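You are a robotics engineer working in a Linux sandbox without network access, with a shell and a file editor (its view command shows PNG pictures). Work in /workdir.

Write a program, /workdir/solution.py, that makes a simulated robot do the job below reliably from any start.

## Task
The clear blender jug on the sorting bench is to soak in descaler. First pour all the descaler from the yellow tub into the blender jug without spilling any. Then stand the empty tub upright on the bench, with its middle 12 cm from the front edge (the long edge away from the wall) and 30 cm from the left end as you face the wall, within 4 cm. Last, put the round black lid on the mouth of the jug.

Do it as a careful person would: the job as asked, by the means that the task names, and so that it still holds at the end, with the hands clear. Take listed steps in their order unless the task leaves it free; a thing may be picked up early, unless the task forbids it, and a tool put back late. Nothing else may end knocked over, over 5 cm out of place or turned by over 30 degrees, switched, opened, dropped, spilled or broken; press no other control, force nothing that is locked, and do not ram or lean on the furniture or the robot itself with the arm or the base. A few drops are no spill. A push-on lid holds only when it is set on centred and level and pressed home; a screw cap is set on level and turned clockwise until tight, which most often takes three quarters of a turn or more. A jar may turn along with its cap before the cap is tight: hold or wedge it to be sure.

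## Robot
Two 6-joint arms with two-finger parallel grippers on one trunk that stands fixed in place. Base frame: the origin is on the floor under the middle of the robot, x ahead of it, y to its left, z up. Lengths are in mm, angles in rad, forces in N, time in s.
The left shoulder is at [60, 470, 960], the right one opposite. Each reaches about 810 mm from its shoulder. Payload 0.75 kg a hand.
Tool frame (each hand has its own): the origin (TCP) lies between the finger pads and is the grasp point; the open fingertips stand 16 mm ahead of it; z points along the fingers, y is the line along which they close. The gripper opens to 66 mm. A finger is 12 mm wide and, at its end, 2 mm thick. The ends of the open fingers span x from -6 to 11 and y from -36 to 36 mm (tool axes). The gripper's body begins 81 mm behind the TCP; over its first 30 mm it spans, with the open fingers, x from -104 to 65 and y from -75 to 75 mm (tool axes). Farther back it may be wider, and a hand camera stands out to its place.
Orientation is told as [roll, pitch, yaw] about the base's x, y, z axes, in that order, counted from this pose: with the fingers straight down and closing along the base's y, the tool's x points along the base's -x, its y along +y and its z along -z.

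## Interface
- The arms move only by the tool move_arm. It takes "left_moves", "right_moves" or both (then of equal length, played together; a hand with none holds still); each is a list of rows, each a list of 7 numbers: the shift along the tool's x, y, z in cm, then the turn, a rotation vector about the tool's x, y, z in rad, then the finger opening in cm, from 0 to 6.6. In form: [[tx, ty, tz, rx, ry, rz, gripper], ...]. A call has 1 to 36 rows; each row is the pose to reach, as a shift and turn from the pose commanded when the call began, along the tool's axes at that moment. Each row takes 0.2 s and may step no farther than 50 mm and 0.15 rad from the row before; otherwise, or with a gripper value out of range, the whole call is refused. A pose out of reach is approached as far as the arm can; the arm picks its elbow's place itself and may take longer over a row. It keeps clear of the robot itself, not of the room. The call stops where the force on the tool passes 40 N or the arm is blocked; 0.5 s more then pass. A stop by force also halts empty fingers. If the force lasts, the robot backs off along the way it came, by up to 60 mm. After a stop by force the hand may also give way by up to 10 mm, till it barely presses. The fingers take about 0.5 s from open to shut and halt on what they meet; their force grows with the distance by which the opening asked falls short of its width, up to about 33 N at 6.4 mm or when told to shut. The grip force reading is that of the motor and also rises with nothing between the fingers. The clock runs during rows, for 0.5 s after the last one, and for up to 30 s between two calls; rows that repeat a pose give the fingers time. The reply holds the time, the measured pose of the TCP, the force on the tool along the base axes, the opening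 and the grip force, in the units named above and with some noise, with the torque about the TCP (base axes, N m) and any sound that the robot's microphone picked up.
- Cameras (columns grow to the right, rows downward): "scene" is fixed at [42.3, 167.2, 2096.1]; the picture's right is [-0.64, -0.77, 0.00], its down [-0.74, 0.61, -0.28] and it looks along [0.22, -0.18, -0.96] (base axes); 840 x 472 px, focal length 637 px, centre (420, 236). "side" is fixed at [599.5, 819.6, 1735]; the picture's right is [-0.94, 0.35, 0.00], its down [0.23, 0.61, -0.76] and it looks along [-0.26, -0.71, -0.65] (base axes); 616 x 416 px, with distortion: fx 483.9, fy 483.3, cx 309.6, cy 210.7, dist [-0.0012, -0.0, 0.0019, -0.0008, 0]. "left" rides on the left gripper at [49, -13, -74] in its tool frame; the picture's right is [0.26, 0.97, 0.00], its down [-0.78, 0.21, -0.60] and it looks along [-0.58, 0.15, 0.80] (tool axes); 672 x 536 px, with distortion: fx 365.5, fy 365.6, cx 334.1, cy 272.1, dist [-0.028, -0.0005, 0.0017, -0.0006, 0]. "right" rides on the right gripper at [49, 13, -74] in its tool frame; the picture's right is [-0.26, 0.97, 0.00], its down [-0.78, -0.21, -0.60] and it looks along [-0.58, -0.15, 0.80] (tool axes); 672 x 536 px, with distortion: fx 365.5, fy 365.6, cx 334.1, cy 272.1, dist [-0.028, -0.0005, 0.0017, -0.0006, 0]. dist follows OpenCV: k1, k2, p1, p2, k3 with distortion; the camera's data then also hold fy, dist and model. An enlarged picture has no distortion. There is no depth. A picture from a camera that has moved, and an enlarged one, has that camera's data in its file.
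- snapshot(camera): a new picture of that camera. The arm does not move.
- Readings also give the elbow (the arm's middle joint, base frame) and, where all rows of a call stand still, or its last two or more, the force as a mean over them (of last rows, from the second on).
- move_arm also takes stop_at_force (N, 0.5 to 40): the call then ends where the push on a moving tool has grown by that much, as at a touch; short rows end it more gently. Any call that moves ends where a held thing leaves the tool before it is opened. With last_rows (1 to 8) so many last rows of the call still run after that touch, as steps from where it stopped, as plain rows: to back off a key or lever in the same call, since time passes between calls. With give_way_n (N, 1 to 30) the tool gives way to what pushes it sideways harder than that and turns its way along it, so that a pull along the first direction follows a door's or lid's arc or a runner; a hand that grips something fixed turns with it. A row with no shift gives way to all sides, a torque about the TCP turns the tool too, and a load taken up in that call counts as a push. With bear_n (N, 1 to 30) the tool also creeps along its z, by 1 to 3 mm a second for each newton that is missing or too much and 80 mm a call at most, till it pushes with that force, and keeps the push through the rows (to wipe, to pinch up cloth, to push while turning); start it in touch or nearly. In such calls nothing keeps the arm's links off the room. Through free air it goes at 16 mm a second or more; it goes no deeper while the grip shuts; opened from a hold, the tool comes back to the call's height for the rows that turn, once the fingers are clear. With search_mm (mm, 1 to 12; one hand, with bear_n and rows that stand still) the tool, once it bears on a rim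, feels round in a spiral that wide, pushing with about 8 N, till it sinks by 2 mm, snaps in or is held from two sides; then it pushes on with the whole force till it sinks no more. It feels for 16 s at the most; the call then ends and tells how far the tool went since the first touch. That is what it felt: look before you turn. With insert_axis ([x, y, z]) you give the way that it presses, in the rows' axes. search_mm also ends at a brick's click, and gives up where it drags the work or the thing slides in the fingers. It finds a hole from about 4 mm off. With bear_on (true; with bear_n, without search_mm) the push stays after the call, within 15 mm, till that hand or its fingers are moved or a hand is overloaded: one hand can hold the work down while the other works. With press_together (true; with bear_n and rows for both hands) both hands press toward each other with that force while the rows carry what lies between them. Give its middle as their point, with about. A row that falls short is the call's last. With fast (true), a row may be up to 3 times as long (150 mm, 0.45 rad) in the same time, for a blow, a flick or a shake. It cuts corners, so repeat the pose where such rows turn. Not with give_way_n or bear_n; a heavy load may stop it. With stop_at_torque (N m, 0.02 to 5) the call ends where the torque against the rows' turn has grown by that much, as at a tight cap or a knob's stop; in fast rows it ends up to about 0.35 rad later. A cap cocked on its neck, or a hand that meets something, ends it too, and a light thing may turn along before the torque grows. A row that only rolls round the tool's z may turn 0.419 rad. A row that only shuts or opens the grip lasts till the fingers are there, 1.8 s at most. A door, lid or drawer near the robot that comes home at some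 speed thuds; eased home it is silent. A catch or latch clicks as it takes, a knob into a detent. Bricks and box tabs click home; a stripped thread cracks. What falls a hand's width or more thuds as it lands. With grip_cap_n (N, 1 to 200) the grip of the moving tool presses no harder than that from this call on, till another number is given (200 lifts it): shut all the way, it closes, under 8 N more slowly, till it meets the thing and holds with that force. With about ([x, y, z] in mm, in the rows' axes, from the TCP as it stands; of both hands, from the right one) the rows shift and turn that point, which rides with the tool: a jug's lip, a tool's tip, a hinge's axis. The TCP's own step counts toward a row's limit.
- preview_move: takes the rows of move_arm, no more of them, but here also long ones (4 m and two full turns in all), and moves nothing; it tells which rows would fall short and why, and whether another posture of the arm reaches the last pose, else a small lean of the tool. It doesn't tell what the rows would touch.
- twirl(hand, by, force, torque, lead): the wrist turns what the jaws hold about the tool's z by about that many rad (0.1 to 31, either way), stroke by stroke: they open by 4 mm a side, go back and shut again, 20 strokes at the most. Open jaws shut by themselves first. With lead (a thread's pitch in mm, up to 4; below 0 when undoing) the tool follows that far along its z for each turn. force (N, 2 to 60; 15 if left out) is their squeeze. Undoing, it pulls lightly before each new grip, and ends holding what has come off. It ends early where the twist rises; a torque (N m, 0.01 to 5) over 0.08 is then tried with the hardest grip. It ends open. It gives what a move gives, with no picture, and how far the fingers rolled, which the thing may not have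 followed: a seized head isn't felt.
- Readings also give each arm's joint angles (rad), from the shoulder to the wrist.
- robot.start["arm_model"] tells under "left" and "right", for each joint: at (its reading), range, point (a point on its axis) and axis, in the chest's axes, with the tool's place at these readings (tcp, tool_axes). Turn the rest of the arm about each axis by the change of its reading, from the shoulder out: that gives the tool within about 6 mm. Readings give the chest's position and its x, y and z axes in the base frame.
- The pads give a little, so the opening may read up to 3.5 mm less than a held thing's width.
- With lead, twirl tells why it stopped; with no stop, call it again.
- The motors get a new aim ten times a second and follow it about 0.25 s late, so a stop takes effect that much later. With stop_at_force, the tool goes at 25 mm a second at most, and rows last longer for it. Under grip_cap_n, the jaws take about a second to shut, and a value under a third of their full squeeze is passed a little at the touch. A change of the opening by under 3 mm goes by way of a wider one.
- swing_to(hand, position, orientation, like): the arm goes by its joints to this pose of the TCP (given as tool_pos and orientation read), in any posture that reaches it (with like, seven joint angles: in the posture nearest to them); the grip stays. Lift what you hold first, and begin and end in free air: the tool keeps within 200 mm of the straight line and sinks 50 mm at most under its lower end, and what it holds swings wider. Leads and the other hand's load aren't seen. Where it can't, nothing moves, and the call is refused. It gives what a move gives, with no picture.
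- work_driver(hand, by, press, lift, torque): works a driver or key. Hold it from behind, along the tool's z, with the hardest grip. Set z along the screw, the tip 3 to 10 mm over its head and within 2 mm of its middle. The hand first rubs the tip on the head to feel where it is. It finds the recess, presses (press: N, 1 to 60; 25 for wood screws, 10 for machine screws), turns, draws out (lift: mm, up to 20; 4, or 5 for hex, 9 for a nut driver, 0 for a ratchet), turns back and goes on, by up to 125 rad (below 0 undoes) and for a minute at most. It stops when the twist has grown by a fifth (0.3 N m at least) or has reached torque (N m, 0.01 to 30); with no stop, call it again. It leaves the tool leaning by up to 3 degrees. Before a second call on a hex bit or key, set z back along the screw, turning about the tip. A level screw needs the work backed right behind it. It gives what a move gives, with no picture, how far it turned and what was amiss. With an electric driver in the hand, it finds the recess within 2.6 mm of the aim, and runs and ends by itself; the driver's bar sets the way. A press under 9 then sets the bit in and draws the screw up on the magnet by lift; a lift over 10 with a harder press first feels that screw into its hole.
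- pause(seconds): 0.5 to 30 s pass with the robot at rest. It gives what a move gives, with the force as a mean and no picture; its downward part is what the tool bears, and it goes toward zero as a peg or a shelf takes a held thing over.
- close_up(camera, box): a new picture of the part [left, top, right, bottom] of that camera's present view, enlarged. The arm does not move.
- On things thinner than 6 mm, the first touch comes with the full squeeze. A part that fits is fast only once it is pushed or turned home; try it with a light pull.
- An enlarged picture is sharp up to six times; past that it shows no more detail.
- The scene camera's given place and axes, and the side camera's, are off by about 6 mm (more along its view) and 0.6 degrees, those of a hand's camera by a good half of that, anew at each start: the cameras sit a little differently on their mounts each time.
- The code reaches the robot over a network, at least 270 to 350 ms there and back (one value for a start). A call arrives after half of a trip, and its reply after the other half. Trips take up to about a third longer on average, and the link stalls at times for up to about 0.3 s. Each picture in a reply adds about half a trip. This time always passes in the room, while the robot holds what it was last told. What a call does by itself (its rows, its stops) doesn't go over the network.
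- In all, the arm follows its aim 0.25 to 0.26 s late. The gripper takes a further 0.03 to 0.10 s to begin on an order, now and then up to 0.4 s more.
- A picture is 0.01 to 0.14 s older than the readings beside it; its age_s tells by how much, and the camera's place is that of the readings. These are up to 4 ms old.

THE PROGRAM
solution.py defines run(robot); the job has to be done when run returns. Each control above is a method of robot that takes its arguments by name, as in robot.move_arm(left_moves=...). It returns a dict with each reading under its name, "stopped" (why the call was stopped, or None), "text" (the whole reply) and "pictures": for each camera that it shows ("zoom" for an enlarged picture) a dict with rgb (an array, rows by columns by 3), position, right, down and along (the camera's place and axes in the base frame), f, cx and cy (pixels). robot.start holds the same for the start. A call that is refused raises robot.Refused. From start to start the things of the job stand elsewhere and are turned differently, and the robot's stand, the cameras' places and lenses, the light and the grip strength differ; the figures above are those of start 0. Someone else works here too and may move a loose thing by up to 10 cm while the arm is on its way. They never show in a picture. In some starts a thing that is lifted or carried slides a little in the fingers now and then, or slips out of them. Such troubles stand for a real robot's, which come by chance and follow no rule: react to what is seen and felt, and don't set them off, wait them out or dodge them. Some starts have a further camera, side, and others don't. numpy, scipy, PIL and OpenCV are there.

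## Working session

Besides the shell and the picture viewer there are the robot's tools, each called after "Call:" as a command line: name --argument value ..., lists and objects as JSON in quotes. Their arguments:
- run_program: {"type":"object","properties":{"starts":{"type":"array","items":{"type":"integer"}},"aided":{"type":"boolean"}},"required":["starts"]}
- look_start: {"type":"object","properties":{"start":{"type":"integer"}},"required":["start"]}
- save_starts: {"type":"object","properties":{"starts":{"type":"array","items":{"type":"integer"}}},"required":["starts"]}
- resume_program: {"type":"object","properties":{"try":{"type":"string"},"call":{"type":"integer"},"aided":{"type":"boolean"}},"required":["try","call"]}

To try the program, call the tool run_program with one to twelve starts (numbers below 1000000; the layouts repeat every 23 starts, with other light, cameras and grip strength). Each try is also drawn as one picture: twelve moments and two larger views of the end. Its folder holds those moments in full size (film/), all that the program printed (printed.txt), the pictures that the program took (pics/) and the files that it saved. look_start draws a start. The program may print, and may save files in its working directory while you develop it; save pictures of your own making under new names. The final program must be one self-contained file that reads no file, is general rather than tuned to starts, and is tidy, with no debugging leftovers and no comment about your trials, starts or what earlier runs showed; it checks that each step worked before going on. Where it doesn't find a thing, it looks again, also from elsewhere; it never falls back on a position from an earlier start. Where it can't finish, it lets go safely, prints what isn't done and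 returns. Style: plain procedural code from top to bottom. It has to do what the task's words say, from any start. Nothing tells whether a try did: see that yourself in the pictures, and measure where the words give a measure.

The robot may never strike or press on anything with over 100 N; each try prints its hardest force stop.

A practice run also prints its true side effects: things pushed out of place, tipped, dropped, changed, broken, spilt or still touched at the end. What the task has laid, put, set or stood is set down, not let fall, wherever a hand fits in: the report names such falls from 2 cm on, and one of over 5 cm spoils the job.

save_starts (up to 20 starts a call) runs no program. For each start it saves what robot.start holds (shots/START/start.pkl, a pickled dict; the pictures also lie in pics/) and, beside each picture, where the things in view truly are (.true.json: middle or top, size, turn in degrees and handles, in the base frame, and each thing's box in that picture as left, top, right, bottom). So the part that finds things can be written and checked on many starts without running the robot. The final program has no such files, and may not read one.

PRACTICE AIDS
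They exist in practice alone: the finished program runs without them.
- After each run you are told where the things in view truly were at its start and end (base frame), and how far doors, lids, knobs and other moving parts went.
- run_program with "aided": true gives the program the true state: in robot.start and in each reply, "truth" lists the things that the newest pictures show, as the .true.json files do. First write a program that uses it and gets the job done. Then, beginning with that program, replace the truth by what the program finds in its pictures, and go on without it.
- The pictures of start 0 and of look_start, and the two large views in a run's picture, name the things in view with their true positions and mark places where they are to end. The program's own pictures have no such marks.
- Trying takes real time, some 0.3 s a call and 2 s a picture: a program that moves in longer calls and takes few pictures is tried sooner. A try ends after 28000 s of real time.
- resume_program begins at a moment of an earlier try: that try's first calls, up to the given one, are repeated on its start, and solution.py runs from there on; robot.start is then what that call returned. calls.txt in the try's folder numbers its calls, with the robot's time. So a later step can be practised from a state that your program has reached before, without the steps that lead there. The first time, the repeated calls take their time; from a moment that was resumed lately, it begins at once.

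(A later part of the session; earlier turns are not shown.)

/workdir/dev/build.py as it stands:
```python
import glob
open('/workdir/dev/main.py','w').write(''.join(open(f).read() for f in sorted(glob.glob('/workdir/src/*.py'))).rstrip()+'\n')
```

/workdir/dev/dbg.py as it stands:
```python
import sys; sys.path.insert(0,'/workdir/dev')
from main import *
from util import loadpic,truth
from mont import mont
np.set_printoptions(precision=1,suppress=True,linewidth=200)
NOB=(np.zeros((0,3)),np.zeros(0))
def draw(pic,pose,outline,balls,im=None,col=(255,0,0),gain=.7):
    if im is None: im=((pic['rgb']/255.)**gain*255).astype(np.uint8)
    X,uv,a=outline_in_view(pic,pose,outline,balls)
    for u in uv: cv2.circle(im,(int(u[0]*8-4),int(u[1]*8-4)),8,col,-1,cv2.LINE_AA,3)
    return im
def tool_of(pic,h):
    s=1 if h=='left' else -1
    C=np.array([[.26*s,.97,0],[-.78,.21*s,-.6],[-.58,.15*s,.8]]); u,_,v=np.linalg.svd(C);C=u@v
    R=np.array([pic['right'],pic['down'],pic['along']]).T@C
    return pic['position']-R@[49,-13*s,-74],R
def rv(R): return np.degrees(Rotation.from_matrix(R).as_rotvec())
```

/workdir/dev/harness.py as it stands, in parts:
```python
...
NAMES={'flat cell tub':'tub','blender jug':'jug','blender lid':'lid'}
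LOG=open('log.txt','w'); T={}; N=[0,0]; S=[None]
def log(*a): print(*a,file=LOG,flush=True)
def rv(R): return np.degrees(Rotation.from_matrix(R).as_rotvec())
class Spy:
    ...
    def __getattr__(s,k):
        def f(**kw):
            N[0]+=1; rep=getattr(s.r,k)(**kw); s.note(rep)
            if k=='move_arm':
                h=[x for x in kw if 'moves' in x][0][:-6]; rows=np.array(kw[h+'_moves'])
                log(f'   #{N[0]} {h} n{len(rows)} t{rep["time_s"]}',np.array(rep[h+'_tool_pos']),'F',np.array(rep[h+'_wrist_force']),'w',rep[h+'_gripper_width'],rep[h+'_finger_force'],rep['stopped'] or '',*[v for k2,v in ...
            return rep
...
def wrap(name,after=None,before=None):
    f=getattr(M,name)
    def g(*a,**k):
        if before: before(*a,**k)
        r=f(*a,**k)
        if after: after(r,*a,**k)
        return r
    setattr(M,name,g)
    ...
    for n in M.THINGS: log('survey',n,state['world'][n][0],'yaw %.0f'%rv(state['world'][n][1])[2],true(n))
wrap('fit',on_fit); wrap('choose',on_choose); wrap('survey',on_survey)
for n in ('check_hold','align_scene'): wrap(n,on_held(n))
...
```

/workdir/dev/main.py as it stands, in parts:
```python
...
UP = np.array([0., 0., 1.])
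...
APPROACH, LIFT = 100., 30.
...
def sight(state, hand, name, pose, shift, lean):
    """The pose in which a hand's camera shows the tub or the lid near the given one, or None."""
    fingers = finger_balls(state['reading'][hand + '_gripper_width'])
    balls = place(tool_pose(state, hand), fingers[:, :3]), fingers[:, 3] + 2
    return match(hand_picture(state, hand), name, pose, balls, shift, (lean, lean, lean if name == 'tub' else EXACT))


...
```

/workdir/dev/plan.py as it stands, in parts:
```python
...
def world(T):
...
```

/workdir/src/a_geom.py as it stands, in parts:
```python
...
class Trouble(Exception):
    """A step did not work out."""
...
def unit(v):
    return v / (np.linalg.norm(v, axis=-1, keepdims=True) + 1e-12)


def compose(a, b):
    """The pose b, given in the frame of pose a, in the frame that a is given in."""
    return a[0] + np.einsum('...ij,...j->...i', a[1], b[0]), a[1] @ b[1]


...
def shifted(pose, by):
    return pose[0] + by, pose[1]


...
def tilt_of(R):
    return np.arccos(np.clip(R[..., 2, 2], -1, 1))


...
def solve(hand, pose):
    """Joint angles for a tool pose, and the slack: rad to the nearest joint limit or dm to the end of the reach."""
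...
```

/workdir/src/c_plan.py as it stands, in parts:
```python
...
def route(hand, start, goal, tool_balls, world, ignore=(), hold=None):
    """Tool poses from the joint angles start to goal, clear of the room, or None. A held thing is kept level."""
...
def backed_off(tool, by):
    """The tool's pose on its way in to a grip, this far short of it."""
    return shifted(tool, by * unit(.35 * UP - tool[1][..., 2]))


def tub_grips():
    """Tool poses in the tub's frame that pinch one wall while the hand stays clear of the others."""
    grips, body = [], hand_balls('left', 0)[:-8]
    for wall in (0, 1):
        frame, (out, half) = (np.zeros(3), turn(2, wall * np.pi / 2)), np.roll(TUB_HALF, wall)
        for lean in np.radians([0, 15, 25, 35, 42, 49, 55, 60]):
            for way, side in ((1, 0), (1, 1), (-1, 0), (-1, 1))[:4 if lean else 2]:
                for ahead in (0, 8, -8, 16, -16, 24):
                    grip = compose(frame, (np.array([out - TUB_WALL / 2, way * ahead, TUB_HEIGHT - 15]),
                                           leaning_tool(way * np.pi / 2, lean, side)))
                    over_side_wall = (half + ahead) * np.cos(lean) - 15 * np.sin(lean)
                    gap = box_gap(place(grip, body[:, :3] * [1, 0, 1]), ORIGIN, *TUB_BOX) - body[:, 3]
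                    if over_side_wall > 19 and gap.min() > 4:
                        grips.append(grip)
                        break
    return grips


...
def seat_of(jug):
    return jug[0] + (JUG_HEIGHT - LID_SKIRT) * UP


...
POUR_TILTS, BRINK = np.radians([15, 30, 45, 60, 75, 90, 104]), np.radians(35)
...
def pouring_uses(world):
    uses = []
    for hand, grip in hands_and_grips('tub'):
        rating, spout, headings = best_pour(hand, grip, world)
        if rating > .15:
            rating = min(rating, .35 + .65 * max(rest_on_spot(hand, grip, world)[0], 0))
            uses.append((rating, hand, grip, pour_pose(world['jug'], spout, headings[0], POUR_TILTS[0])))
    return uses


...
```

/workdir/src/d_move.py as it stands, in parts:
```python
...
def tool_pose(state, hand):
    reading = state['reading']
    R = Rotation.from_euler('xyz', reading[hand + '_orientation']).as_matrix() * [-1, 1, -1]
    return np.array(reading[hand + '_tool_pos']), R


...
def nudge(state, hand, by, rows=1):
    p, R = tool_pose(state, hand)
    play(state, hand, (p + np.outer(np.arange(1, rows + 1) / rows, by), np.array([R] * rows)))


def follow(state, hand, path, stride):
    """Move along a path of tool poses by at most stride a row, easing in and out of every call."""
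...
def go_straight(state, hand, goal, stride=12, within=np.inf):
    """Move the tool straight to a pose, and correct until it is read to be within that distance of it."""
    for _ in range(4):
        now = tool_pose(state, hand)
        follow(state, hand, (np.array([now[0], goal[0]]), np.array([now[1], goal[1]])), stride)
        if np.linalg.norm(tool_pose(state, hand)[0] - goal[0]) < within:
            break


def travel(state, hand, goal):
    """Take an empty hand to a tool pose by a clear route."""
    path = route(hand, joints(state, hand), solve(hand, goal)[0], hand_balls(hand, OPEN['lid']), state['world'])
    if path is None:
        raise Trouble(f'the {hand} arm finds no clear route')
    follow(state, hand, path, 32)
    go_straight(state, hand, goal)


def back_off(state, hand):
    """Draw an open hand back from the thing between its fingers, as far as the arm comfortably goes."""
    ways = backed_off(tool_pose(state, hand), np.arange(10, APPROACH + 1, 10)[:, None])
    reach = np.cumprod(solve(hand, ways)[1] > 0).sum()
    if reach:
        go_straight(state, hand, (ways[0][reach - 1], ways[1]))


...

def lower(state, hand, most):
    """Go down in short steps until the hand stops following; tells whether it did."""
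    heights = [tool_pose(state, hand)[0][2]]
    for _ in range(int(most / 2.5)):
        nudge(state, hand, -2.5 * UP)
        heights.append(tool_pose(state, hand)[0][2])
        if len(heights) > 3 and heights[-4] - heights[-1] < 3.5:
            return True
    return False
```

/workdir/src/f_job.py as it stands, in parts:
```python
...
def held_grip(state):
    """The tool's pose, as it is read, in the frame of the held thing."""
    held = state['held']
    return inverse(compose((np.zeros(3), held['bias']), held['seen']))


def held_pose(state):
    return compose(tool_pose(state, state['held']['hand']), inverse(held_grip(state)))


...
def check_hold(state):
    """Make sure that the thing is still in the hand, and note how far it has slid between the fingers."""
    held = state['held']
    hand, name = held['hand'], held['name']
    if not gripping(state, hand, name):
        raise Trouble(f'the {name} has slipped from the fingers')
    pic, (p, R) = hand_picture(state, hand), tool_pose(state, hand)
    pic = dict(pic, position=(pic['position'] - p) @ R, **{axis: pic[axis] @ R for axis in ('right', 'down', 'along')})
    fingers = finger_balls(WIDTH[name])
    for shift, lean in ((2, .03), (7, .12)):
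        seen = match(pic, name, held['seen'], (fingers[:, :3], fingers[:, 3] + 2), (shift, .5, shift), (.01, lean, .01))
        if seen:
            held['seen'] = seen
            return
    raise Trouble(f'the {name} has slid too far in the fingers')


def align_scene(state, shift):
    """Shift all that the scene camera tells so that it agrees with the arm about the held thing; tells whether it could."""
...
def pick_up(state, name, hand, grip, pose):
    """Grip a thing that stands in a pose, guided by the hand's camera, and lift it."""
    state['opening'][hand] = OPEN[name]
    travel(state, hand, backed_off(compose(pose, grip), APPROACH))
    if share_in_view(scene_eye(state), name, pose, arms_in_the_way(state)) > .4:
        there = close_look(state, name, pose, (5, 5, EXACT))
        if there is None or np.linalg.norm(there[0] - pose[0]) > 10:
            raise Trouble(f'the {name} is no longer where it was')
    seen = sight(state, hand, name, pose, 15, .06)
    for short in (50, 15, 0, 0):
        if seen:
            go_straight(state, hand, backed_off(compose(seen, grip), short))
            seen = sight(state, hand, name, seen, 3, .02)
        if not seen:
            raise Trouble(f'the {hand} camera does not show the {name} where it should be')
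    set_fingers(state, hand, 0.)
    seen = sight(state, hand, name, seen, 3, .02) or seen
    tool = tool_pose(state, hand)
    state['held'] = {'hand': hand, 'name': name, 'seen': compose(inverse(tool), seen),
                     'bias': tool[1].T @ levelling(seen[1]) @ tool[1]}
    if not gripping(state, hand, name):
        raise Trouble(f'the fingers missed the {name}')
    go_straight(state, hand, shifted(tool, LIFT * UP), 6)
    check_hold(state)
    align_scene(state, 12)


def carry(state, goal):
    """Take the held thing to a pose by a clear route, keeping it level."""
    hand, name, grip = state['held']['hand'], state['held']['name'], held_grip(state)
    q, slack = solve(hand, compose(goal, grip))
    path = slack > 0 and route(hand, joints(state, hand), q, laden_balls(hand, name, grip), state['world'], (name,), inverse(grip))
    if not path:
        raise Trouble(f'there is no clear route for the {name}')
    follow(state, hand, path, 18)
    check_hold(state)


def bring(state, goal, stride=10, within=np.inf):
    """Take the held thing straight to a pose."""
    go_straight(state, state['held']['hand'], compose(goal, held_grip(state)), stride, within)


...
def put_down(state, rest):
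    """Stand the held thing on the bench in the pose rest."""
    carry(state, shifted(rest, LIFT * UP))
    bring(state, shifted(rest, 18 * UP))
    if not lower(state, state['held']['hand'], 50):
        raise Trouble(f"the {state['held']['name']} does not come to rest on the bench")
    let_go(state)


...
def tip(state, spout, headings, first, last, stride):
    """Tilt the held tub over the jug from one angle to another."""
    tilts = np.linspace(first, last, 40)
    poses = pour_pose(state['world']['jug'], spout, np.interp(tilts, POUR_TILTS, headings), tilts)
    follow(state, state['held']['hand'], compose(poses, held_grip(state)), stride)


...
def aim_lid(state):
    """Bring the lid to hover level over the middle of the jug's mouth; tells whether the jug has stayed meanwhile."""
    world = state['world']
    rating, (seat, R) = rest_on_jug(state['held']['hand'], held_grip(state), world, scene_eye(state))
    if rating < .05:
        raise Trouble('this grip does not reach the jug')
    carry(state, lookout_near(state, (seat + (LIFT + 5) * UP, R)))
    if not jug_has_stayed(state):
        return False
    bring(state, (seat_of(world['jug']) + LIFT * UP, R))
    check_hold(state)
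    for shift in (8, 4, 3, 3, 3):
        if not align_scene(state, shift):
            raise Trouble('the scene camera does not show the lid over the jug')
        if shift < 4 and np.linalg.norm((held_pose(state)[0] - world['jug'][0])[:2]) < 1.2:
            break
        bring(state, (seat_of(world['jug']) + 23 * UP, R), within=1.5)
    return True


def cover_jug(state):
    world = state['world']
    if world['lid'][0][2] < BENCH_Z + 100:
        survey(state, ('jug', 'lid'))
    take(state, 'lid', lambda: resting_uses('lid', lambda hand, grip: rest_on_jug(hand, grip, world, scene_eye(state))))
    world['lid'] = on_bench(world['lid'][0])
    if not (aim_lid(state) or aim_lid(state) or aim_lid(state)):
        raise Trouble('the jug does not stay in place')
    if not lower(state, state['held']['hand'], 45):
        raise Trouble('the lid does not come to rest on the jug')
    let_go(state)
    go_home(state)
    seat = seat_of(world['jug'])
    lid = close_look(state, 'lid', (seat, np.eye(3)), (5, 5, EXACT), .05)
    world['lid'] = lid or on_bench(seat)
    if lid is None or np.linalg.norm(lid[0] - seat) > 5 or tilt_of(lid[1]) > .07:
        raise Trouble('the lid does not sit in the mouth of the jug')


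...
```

View /workdir/out/m1.png

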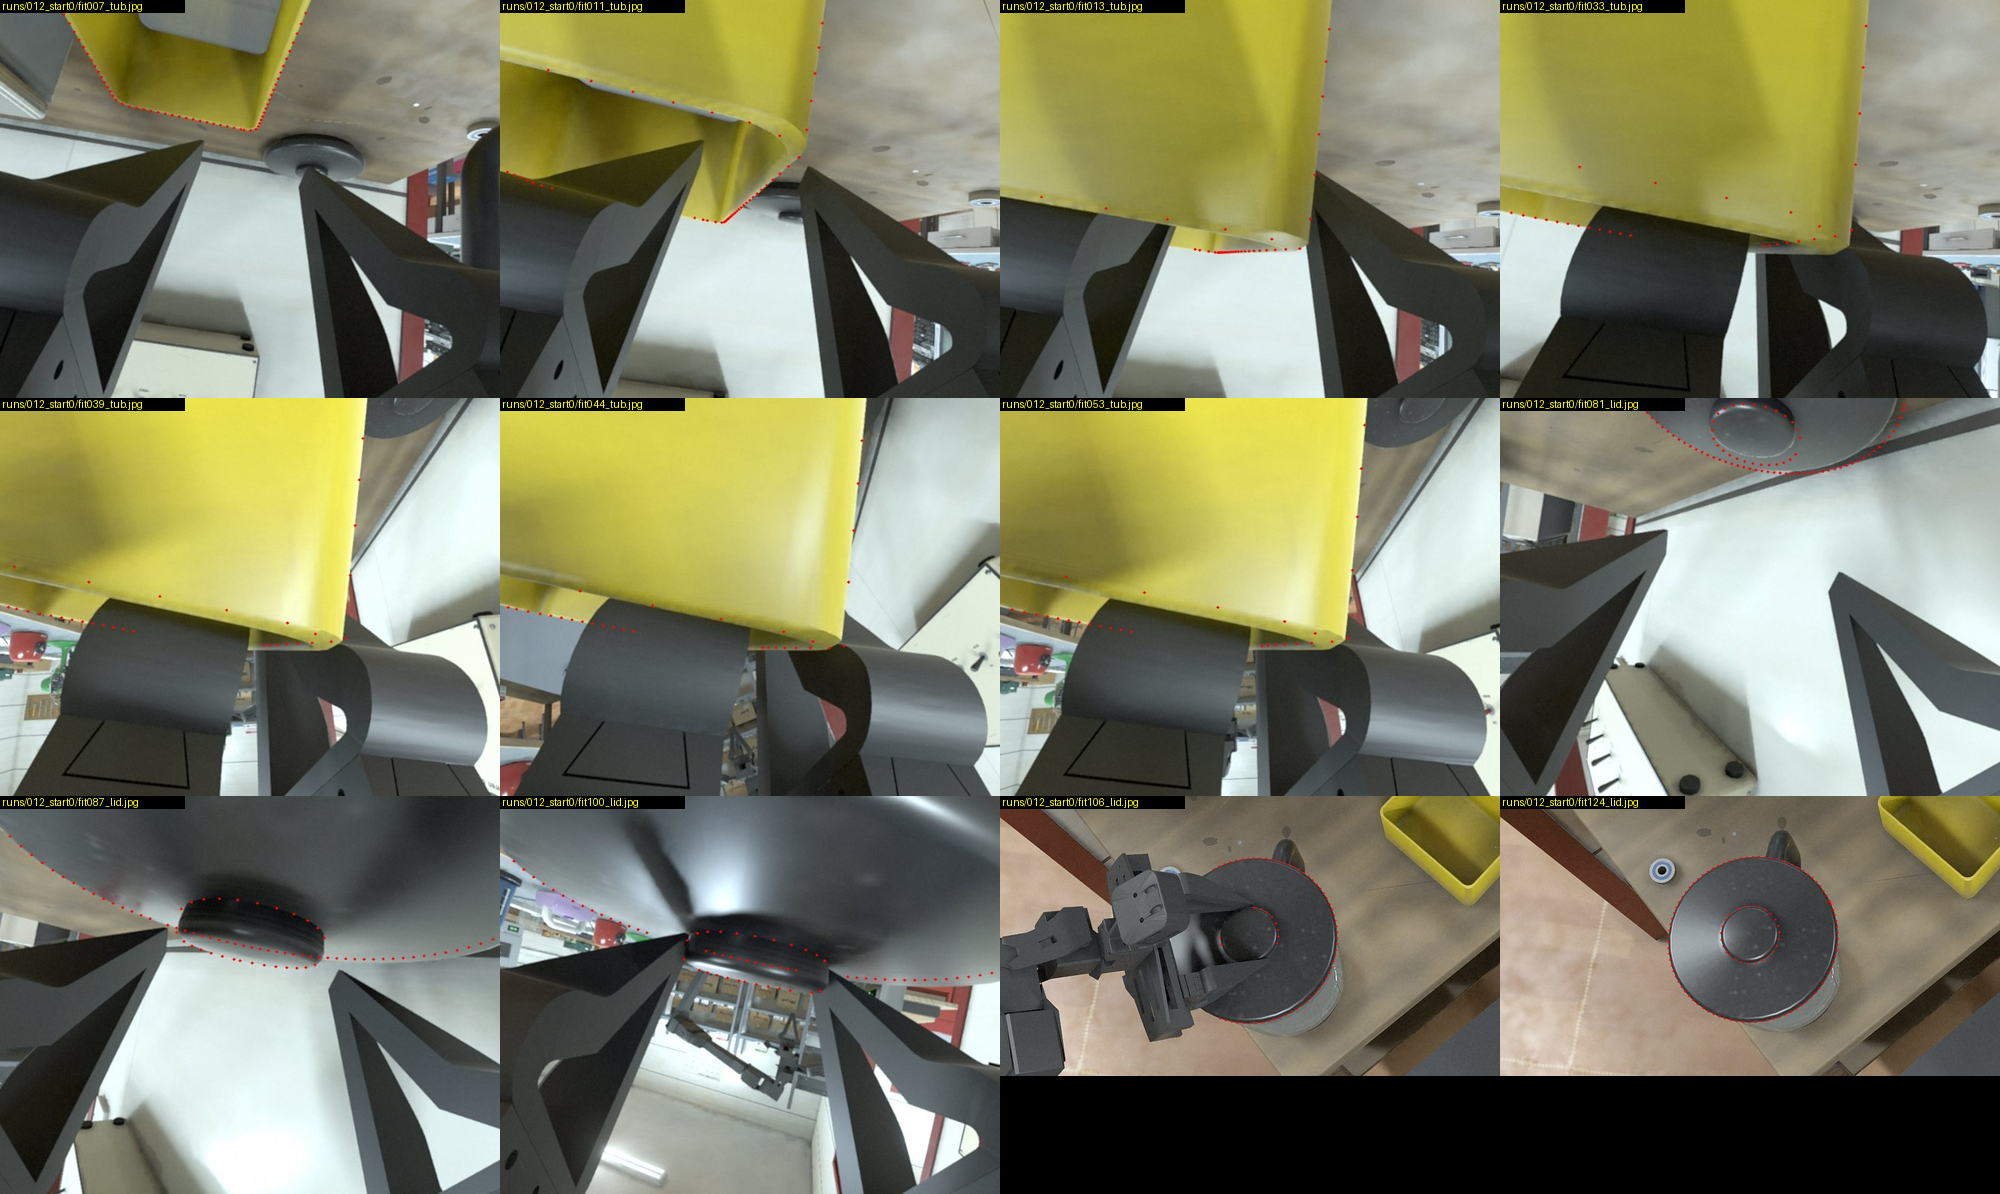

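```bash
cd /workdir && python3 - <<'E'
import re
def sub(path,old,new,n=1):
    s=open(path).read(); assert old in s,(path,old); open(path,'w').write(s.replace(old,new) if n==0 else s.replace(old,new,n))
sub('src/c_plan.py',"unit(.35 * UP - tool","unit(.25 * UP - tool")
sub('src/c_plan.py',"for ahead in (0, 8, -8, 16, -16, 24):","for ahead in (0, 4, -4, 8, -8, 12, -12, 16, -16, 24):")
sub('src/c_plan.py',"gap.min() > 4","gap.min() > 7")
sub('src/d_move.py',"for _ in range(4):\n        now","for _ in range(8):\n        now")
sub('src/d_move.py','''def travel(state, hand, goal):
    """Take an empty hand to a tool pose by a clear route."""
''','''def rise(state, hand, by, stride=8):
    """Go straight up. This also takes up the joints' friction, so that the hand does not sag under its next path."""
    goal = shifted(tool_pose(state, hand), by * UP)
    if solve(hand, goal)[1] > 0:
        go_straight(state, hand, goal, stride, within=max(by / 4, 4))


def travel(state, hand, goal):
    """Take an empty hand to a tool pose by a clear route."""
''')
sub('src/d_move.py','''    follow(state, hand, path, 32)
    go_straight(state, hand, goal)
''','''    follow(state, hand, path, 32)
    go_straight(state, hand, goal, within=10)
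''')
sub('src/d_move.py','''    ways = backed_off(tool_pose''','''    rise(state, hand, 8)
    ways = backed_off(tool_pose''')
s=open('src/d_move.py').read()
s=s[:s.index('def lower(')]+'''def lower(state, hand, most):
    """Go down in short steps, by at most this much, until the hand stops following; tells whether it did."""
    heights, started = [tool_pose(state, hand)[0][2]], False
    while heights[0] - heights[-1] < most:
        nudge(state, hand, -2.5 * UP)
        heights.append(tool_pose(state, hand)[0][2])
        if len(heights) > 3:
            if heights[-4] - heights[-1] < 3.5 and (started or len(heights) > 14):
                return True
            started = started or heights[-4] - heights[-1] > 5
    return False

'''
open('src/d_move.py','w').write(s)
sub('src/f_job.py','''    for short in (50, 15, 0, 0):
        if seen:
            go_straight(state, hand, backed_off(compose(seen, grip), short))
            seen = sight(state, hand, name, seen, 3, .02)
        if not seen:
            raise Trouble(f'the {hand} camera does not show the {name} where it should be')
    set_fingers''','''    for short in (55, 25):
        if seen:
            go_straight(state, hand, backed_off(compose(seen, grip), short), within=5)
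            seen = sight(state, hand, name, seen, 3, .02)
        if not seen:
            raise Trouble(f'the {hand} camera does not show the {name} where it should be')
    go_straight(state, hand, backed_off(compose(seen, grip), 6), 8, within=4)
    seen = sight(state, hand, name, seen, 2, .015) or seen
    go_straight(state, hand, compose(seen, grip), 8, within=2.5)
    set_fingers''')
sub('src/f_job.py',"    go_straight(state, hand, shifted(tool, LIFT * UP), 6)\n","    rise(state, hand, LIFT)\n")
sub('src/f_job.py',"    raise Trouble(f'the {name} has slid too far in the fingers')\n","    print('NO HOLD FIT')\n")
sub('src/f_job.py',"    bring(state, shifted(rest, 18 * UP))\n    if not lower(state, state['held']['hand'], 50):","    bring(state, shifted(rest, 18 * UP), within=4)\n    if not lower(state, state['held']['hand'], 40):")
sub('src/f_job.py','''    hand, name, grip = state['held']['hand'], state['held']['name'], held_grip(state)
    q, slack''','''    hand, name, grip = state['held']['hand'], state['held']['name'], held_grip(state)
    rise(state, hand, 6)
    q, slack''')
sub('src/f_job.py','''    bring(state, (seat_of(world['jug']) + LIFT * UP, R))
    check_hold(state)
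    for shift in (8, 4, 3, 3, 3):
        if not align_scene(state, shift):
            raise Trouble('the scene camera does not show the lid over the jug')
        if shift < 4 and np.linalg.norm((held_pose(state)[0] - world['jug'][0])[:2]) < 1.2:
            break
        bring(state, (seat_of(world['jug']) + 23 * UP, R), within=1.5)
''','''    bring(state, (seat_of(world['jug']) + (LIFT + 3) * UP, R), within=4)
    check_hold(state)
    for shift, height in ((8, 25), (4, 20), (3, 18), (3, 17)):
        if not align_scene(state, shift):
            raise Trouble('the scene camera does not show the lid over the jug')
        if height < 20 and np.linalg.norm((held_pose(state)[0] - world['jug'][0])[:2]) < 1.5:
            break
        bring(state, (seat_of(world['jug']) + height * UP, R), 6, within=1.5)
''')
sub('src/f_job.py',"lower(state, state['held']['hand'], 45)","lower(state, state['held']['hand'], 35)")
sub('src/f_job.py',"headings[0], POUR_TILTS[0]))\n    tip(","headings[0], POUR_TILTS[0]), within=6)\n    tip(")
s=open('dev/harness.py').read()
s=s.replace("""log(f'   #{N[0]} {h} n{len(rows)} t{rep["time_s"]}',np.array(rep[h+'_tool_pos']),""","""log(f'   #{N[0]} {h} n{len(rows)} t{rep["time_s"]}',np.array(rep[h+'_tool_pos']),'miss',np.array(rep[h+'_tool_pos'])-AIM[0][0][-1],'%.1f'%np.linalg.norm(rv(M.tool_pose({'reading':rep},h)[1]@AIM[0][1][-1].T)),""")
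s=s.replace("S=[None]","S=[None]; AIM=[None]").replace("wrap('fit',on_fit);","wrap('play',before=lambda st,h,p: AIM.__setitem__(0,p)); wrap('fit',on_fit);")
open('dev/harness.py','w').write(s)
E
python3 dev/build.py; cd dev; python3 -c "
from dbg import *
for g in tub_grips(): print(g[0],round(np.degrees(np.pi-tilt_of(g[1]))),'up' if g[1][2,0]>0 else 'dn',end=' | ')"
```

```text
[63.6  0.  65. ] 0 dn | [63.6  0.  65. ] 0 up | [63.6  0.  65. ] 15 dn | [63.6  0.  65. ] 15 up | [63.6  0.  65. ] 15 dn | [63.6  0.  65. ] 15 up | [63.6  0.  65. ] 25 dn | [63.6  0.  65. ] 25 up | [63.6  0.  65. ] 25 dn | [63.6  0.  65. ] 25 up | [63.6  0.  65. ] 35 dn | [63.6  0.  65. ] 35 up | [63.6  0.  65. ] 35 dn | [63.6  0.  65. ] 35 up | [63.6  0.  65. ] 42 dn | [63.6  0.  65. ] 42 up | [63.6  0.  65. ] 42 dn | [63.6  0.  65. ] 42 up | [63.6  0.  65. ] 49 dn | [63.6  0.  65. ] 49 up | [63.6  0.  65. ] 49 dn | [63.6  0.  65. ] 49 up | [63.6  8.  65. ] 55 dn | [63.6  8.  65. ] 55 up | [63.6 -8.  65. ] 55 dn | [63.6 -8.  65. ] 55 up | [ 0.  48.6 65. ] 0 dn | [ 0.  48.6 65. ] 0 up | [ 0.  48.6 65. ] 15 dn | [ 0.  48.6 65. ] 15 up | [ 0.  48.6 65. ] 15 dn | [ 0.  48.6 65. ] 15 up | [ 0.  48.6 65. ] 25 dn | [ 0.  48.6 65. ] 25 up | [ 0.  48.6 65. ] 25 dn | [ 0.  48.6 65. ] 25 up | [ 0.  48.6 65. ] 35 dn | [ 0.  48.6 65. ] 35 up | [ 0.  48.6 65. ] 35 dn | [ 0.  48.6 65. ] 35 up | [ 4.  48.6 65. ] 42 dn | [ 0.  48.6 65. ] 42 up | [-4.  48.6 65. ] 42 dn | [ 0.  48.6 65. ] 42 up | [ 4.  48.6 65. ] 49 dn | [ 0.  48.6 65. ] 49 up | [-4.  48.6 65. ] 49 dn | [ 0.  48.6 65. ] 49 up | [ 0.  48.6 65. ] 55 dn | [ 0.  48.6 65. ] 55 up | [ 0.  48.6 65. ] 55 dn | [ 0.  48.6 65. ] 55 up | [ 0.  48.6 65. ] 60 dn | [ 0.  48.6 65. ] 60 dn | 
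```

Call:
run_program --starts '[1,2,3,6]' --aided true

```text
start 1: the program ran to its end; ended at 357 s after 139 calls; force stops 0; side effects: none; picture: runs/013_start1/film.png
truly, at the start (base frame, mm): flat cell tub middle [336.0, -175.0, 900.0], turned 11.0 degrees; blender jug middle [340.0, 50.0, 963.0], turned -158.0 degrees; sorting bench top [480.0, -220.0, 860.0], turned -90.0 degrees; blender lid middle [631.0, -14.0, 879.0], turned -91.0 degrees; scrap scale tare button middle [294.0, -450.0, 924.0], slid to -0.0 (shut 0.0, open 2.0); scrap scale middle [398.0, -390.0, 990.0], turned -90.0 degrees; breaker board till switch middle [646.0, -355.0, 1235.0], turned to 44.0 degrees (shut 0.0, open 44.0); breaker board test switch middle [646.0, -305.0, 1235.0], turned to 44.0 degrees (shut 0.0, open 44.0); breaker board motors switch middle [646.0, -255.0, 1235.0], turned to 44.0 degrees (shut 0.0, open 44.0); workshop light wall switch middle [714.0, -550.0, 1245.0], turned to 44.0 degrees (shut 0.0, open 44.0); breaker board video switch middle [646.0, -205.0, 1235.0], turned to 44.0 degrees (shut 0.0, open 44.0)
truly, at the end (base frame, mm): flat cell tub middle [340.0, -141.0, 900.0], turned 22.0 degrees; blender jug middle [340.0, 50.0, 963.0], turned -158.0 degrees; sorting bench top [480.0, -220.0, 860.0], turned -90.0 degrees; blender lid middle [631.0, -14.0, 879.0], turned -91.0 degrees; scrap scale tare button middle [294.0, -450.0, 924.0], slid to -0.0 (shut 0.0, open 2.0); scrap scale middle [398.0, -390.0, 990.0], turned -90.0 degrees; breaker board till switch middle [646.0, -355.0, 1235.0], turned to 44.0 degrees (shut 0.0, open 44.0); breaker board test switch middle [646.0, -305.0, 1235.0], turned to 44.0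 degrees (shut 0.0, open 44.0); breaker board motors switch middle [646.0, -255.0, 1235.0], turned to 44.0 degrees (shut 0.0, open 44.0); workshop light wall switch middle [714.0, -550.0, 1245.0], turned to 44.0 degrees (shut 0.0, open 44.0); breaker board video switch middle [646.0, -205.0, 1235.0], turned to 44.0 degrees (shut 0.0, open 44.0)
truly, parts that move: scrap scale tare button slides from 0 (shut) to 2 (open) mm: -0 at the start, -0 to -0 on the way, -0 at the end; breaker board till switch turns from 0 (shut) to 44 (open) degrees: 44 at the start, 44 to 44 on the way, 44 at the end; breaker board test switch turns from 0 (shut) to 44 (open) degrees: 44 at the start, 44 to 44 on the way, 44 at the end; breaker board motors switch turns from 0 (shut) to 44 (open) degrees: 44 at the start, 44 to 44 on the way, 44 at the end; workshop light wall switch turns from 0 (shut) to 44 (open) degrees: 44 at the start, 44 to 44 on the way, 44 at the end; breaker board video switch turns from 0 (shut) to 44 (open) degrees: 44 at the start, 44 to 44 on the way, 44 at the end; breaker board main switch turns from 0 (shut) to 44 (open) degrees: 44 at the start, 44 to 44 on the way, 44 at the end; breaker board desk switch turns from 0 (shut) to 44 (open) degrees: 44 at the start, 44 to 44 on the way, 44 at the end
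Trouble: the right camera does not show the lid where it should be.
Trouble: the right camera does not show the lid where it should be.
Trouble: the right camera does not show the lid where it should be.
Trouble: the right camera does not show the lid where it should be.
Trouble: the right camera does not show the lid where it should be.
Trouble: the right camera does not show the lid where it should be.
Trouble: the right camera does not show the lid where it should be.
Trouble: the right camera does not show the lid where it should be.
Not done: put the lid on the jug.
Not done: leave the tub on its spot.
real 804 s, calls 139

start 2: the program ran to its end; ended at 339 s after 161 calls; force stops 0; side effects: none; picture: runs/013_start2/film.png
truly, at the start (base frame, mm): flat cell tub middle [476.0, -200.0, 900.0], turned 0.0 degrees; blender jug middle [449.0, -4.0, 963.0], turned -56.0 degrees; sorting bench top [530.0, -270.0, 860.0], turned -90.0 degrees; blender lid middle [653.0, -109.0, 879.0], turned 173.0 degrees; scrap scale tare button middle [327.0, -500.0, 924.0], slid to -0.0 (shut 0.0, open 2.0); scrap scale middle [431.0, -440.0, 990.0], turned -90.0 degrees
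truly, at the end (base frame, mm): flat cell tub middle [475.0, -200.0, 900.0], turned 0.0 degrees; blender jug middle [449.0, -4.0, 963.0], turned -56.0 degrees; sorting bench top [530.0, -270.0, 860.0], turned -90.0 degrees; blender lid middle [653.0, -109.0, 879.0], turned 173.0 degrees; scrap scale tare button middle [327.0, -500.0, 924.0], slid to -0.0 (shut 0.0, open 2.0); scrap scale middle [431.0, -440.0, 990.0], turned -90.0 degrees
truly, parts that move: scrap scale tare button slides from 0 (shut) to 2 (open) mm: -0 at the start, -0 to -0 on the way, -0 at the end; breaker board main switch turns from 0 (shut) to 44 (open) degrees: 44 at the start, 44 to 44 on the way, 44 at the end; breaker board desk switch turns from 0 (shut) to 44 (open) degrees: 44 at the start, 44 to 44 on the way, 44 at the end; breaker board video switch turns from 0 (shut) to 44 (open) degrees: 44 at the start, 44 to 44 on the way, 44 at the end; breaker board motors switch turns from 0 (shut) to 44 (open) degrees: 44 at the start, 44 to 44 on the way, 44 at the end; breaker board test switch turns from 0 (shut) to 44 (open) degrees: 44 at the start, 44 to 44 on the way, 44 at the end
Trouble: the right camera does not show the tub where it should be.
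Trouble: the right camera does not show the tub where it should be.
Trouble: the right camera does not show the tub where it should be.
Trouble: the right camera does not show the tub where it should be.
Trouble: the right camera does not show the tub where it should be.
Trouble: the right camera does not show the tub where it should be.
Trouble: the right camera does not show the tub where it should be.
Trouble: the right camera does not show the tub where it should be.
Not done: pour the descaler into the jug.
Not done: stand the tub on its spot.
Not done: put the lid on the jug.
Not done: leave the tub on its spot.
real 595 s, calls 161

start 3: the program ran to its end; ended at 175 s after 69 calls; force stops 9, the hardest at 40 N; side effects: none; picture: runs/013_start3/film.png
truly, at the start (base frame, mm): flat cell tub middle [543.0, -93.0, 900.0], turned 0.0 degrees; blender jug middle [415.0, 78.0, 963.0], turned -1.0 degrees; sorting bench top [707.0, -28.0, 860.0], turned -45.0 degrees; blender lid middle [715.0, 197.0, 879.0], turned -158.0 degrees; ball bearing middle [482.0, 219.0, 864.0], turned 39.0 degrees
truly, at the end (base frame, mm): flat cell tub middle [537.0, -83.0, 900.0], turned -1.0 degrees; blender jug middle [415.0, 78.0, 963.0], turned -1.0 degrees; sorting bench top [707.0, -28.0, 860.0], turned -45.0 degrees; blender lid middle [715.0, 197.0, 879.0], turned -158.0 degrees; ball bearing middle [482.0, 219.0, 864.0], turned 39.0 degrees
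truly, parts that move: scrap scale tare button slides from 0 (shut) to 2 (open) mm: -0 at the start, -0 to -0 on the way, -0 at the end; breaker board main switch turns from 0 (shut) to 44 (open) degrees: 44 at the start, 44 to 44 on the way, 44 at the end; breaker board desk switch turns from 0 (shut) to 44 (open) degrees: 44 at the start, 44 to 44 on the way, 44 at the end; breaker board video switch turns from 0 (shut) to 44 (open) degrees: 44 at the start, 44 to 44 on the way, 44 at the end; breaker board motors switch turns from 0 (shut) to 44 (open) degrees: 44 at the start, 44 to 44 on the way, 44 at the end; breaker board test switch turns from 0 (shut) to 44 (open) degrees: 44 at the start, 44 to 44 on the way, 44 at the end; breaker board till switch turns from 0 (shut) to 44 (open) degrees: 44 at the start, 44 to 44 on the way, 44 at the end
NO HOLD FIT
Trouble: the right arm stopped: stopped in row 13 (right hand): the force on the tool passed its limit at 40 N (the readings are from after the stop); the commanded pose is now the measured one.
Trouble: the right arm stopped: stopped in row 3 (right hand): the force on the tool passed its limit at 40 N (the readings are from after the stop); the commanded pose is now the measured one.
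Trouble: the right arm stopped: stopped in row 5 (right hand): the force on the tool passed its limit at 40 N (the readings are from after the stop); the commanded pose is now the measured one.
Trouble: the right arm stopped: stopped in row 3 (right hand): the force on the tool passed its limit at 40 N (the readings are from after the stop); the commanded pose is now the measured one.
Trouble: the right arm stopped: stopped in row 5 (right hand): the force on the tool passed its limit at 40 N (the readings are from after the stop); the commanded pose is now the measured one.
Trouble: the right arm stopped: stopped in row 3 (right hand): the force on the tool passed its limit at 40 N (the readings are from after the stop); the commanded pose is now the measured one.
Trouble: the right arm stopped: stopped in row 5 (right hand): the force on the tool passed its limit at 40 N (the readings are from after the stop); the commanded pose is now the measured one.
Trouble: the right arm stopped: stopped in row 10 (right hand): the force on the tool passed its limit at 40 N (the readings are from after the stop); the commanded pose is now the measured one.
Trouble: the right arm stopped: stopped in row 5 (right hand): the force on the tool passed its limit at 40 N (the readings are from after the stop); the commanded pose is now the measured one.
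NO HOLD FIT
Not done: pour the descaler into the jug.
Not done: stand the tub on its spot.
Not done: put the lid on the jug.
Not done: leave the tub on its spot.
real 404 s, calls 69

start 6: the program ran to its end; ended at 574 s after 243 calls; force stops 4, the hardest at 44 N; side effects: none; picture: runs/013_start6/film.png
truly, at the start (base frame, mm): flat cell tub middle [389.0, -109.0, 900.0], turned 105.0 degrees; blender jug middle [351.0, 59.0, 963.0], turned 178.0 degrees; sorting bench top [530.0, -170.0, 860.0], turned -90.0 degrees; blender lid middle [681.0, -94.0, 879.0], turned -27.0 degrees; scrap scale tare button middle [292.0, -400.0, 924.0], slid to -0.0 (shut 0.0, open 2.0); scrap scale middle [396.0, -340.0, 990.0], turned -90.0 degrees; breaker board till switch middle [696.0, -305.0, 1235.0], turned to 44.0 degrees (shut 0.0, open 44.0)
truly, at the end (base frame, mm): flat cell tub middle [391.0, -97.0, 900.0], turned 170.0 degrees; blender jug middle [351.0, 59.0, 963.0], turned 178.0 degrees; sorting bench top [530.0, -170.0, 860.0], turned -90.0 degrees; blender lid middle [681.0, -94.0, 879.0], turned -27.0 degrees; scrap scale tare button middle [292.0, -400.0, 924.0], slid to -0.0 (shut 0.0, open 2.0); scrap scale middle [396.0, -340.0, 990.0], turned -90.0 degrees; breaker board till switch middle [696.0, -305.0, 1235.0], turned to 44.0 degrees (shut 0.0, open 44.0)
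truly, parts that move: scrap scale tare button slides from 0 (shut) to 2 (open) mm: -0 at the start, -0 to -0 on the way, -0 at the end; breaker board till switch turns from 0 (shut) to 44 (open) degrees: 44 at the start, 44 to 44 on the way, 44 at the end; breaker board desk switch turns from 0 (shut) to 44 (open) degrees: 44 at the start, 44 to 44 on the way, 44 at the end; breaker board video switch turns from 0 (shut) to 44 (open) degrees: 44 at the start, 44 to 44 on the way, 44 at the end; breaker board main switch turns from 0 (shut) to 44 (open) degrees: 44 at the start, 44 to 44 on the way, 44 at the end; breaker board motors switch turns from 0 (shut) to 44 (open) degrees: 44 at the start, 44 to 44 on the way, 44 at the end; breaker board test switch turns from 0 (shut) to 44 (open) degrees: 44 at the start, 44 to 44 on the way, 44 at the end
Trouble: the right arm stopped: stopped in row 3 (right hand): the force on the tool passed its limit at 44 N (the readings are from after the stop); the commanded pose is now the measured one.
Trouble: the right arm stopped: stopped in row 3 (right hand): the force on the tool passed its limit at 41 N (the readings are from after the stop); the commanded pose is now the measured one.
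Trouble: the right arm stopped: stopped in row 3 (right hand): the force on the tool passed its limit at 42 N (the readings are from after the stop); the commanded pose is now the measured one.
Trouble: the right arm stopped: stopped in row 3 (right hand): the force on the tool passed its limit at 41 N (the readings are from after the stop); the commanded pose is now the measured one.
Trouble: the right camera does not show the tub where it should be.
NO HOLD FIT
NO HOLD FIT
NO HOLD FIT
NO HOLD FIT
NO HOLD FIT
Trouble: the right camera does not show the lid where it should be.
Trouble: the right camera does not show the lid where it should be.
Trouble: the right camera does not show the lid where it should be.
Not done: put the lid on the jug.
Not done: leave the tub on its spot.
real 1325 s, calls 243
```

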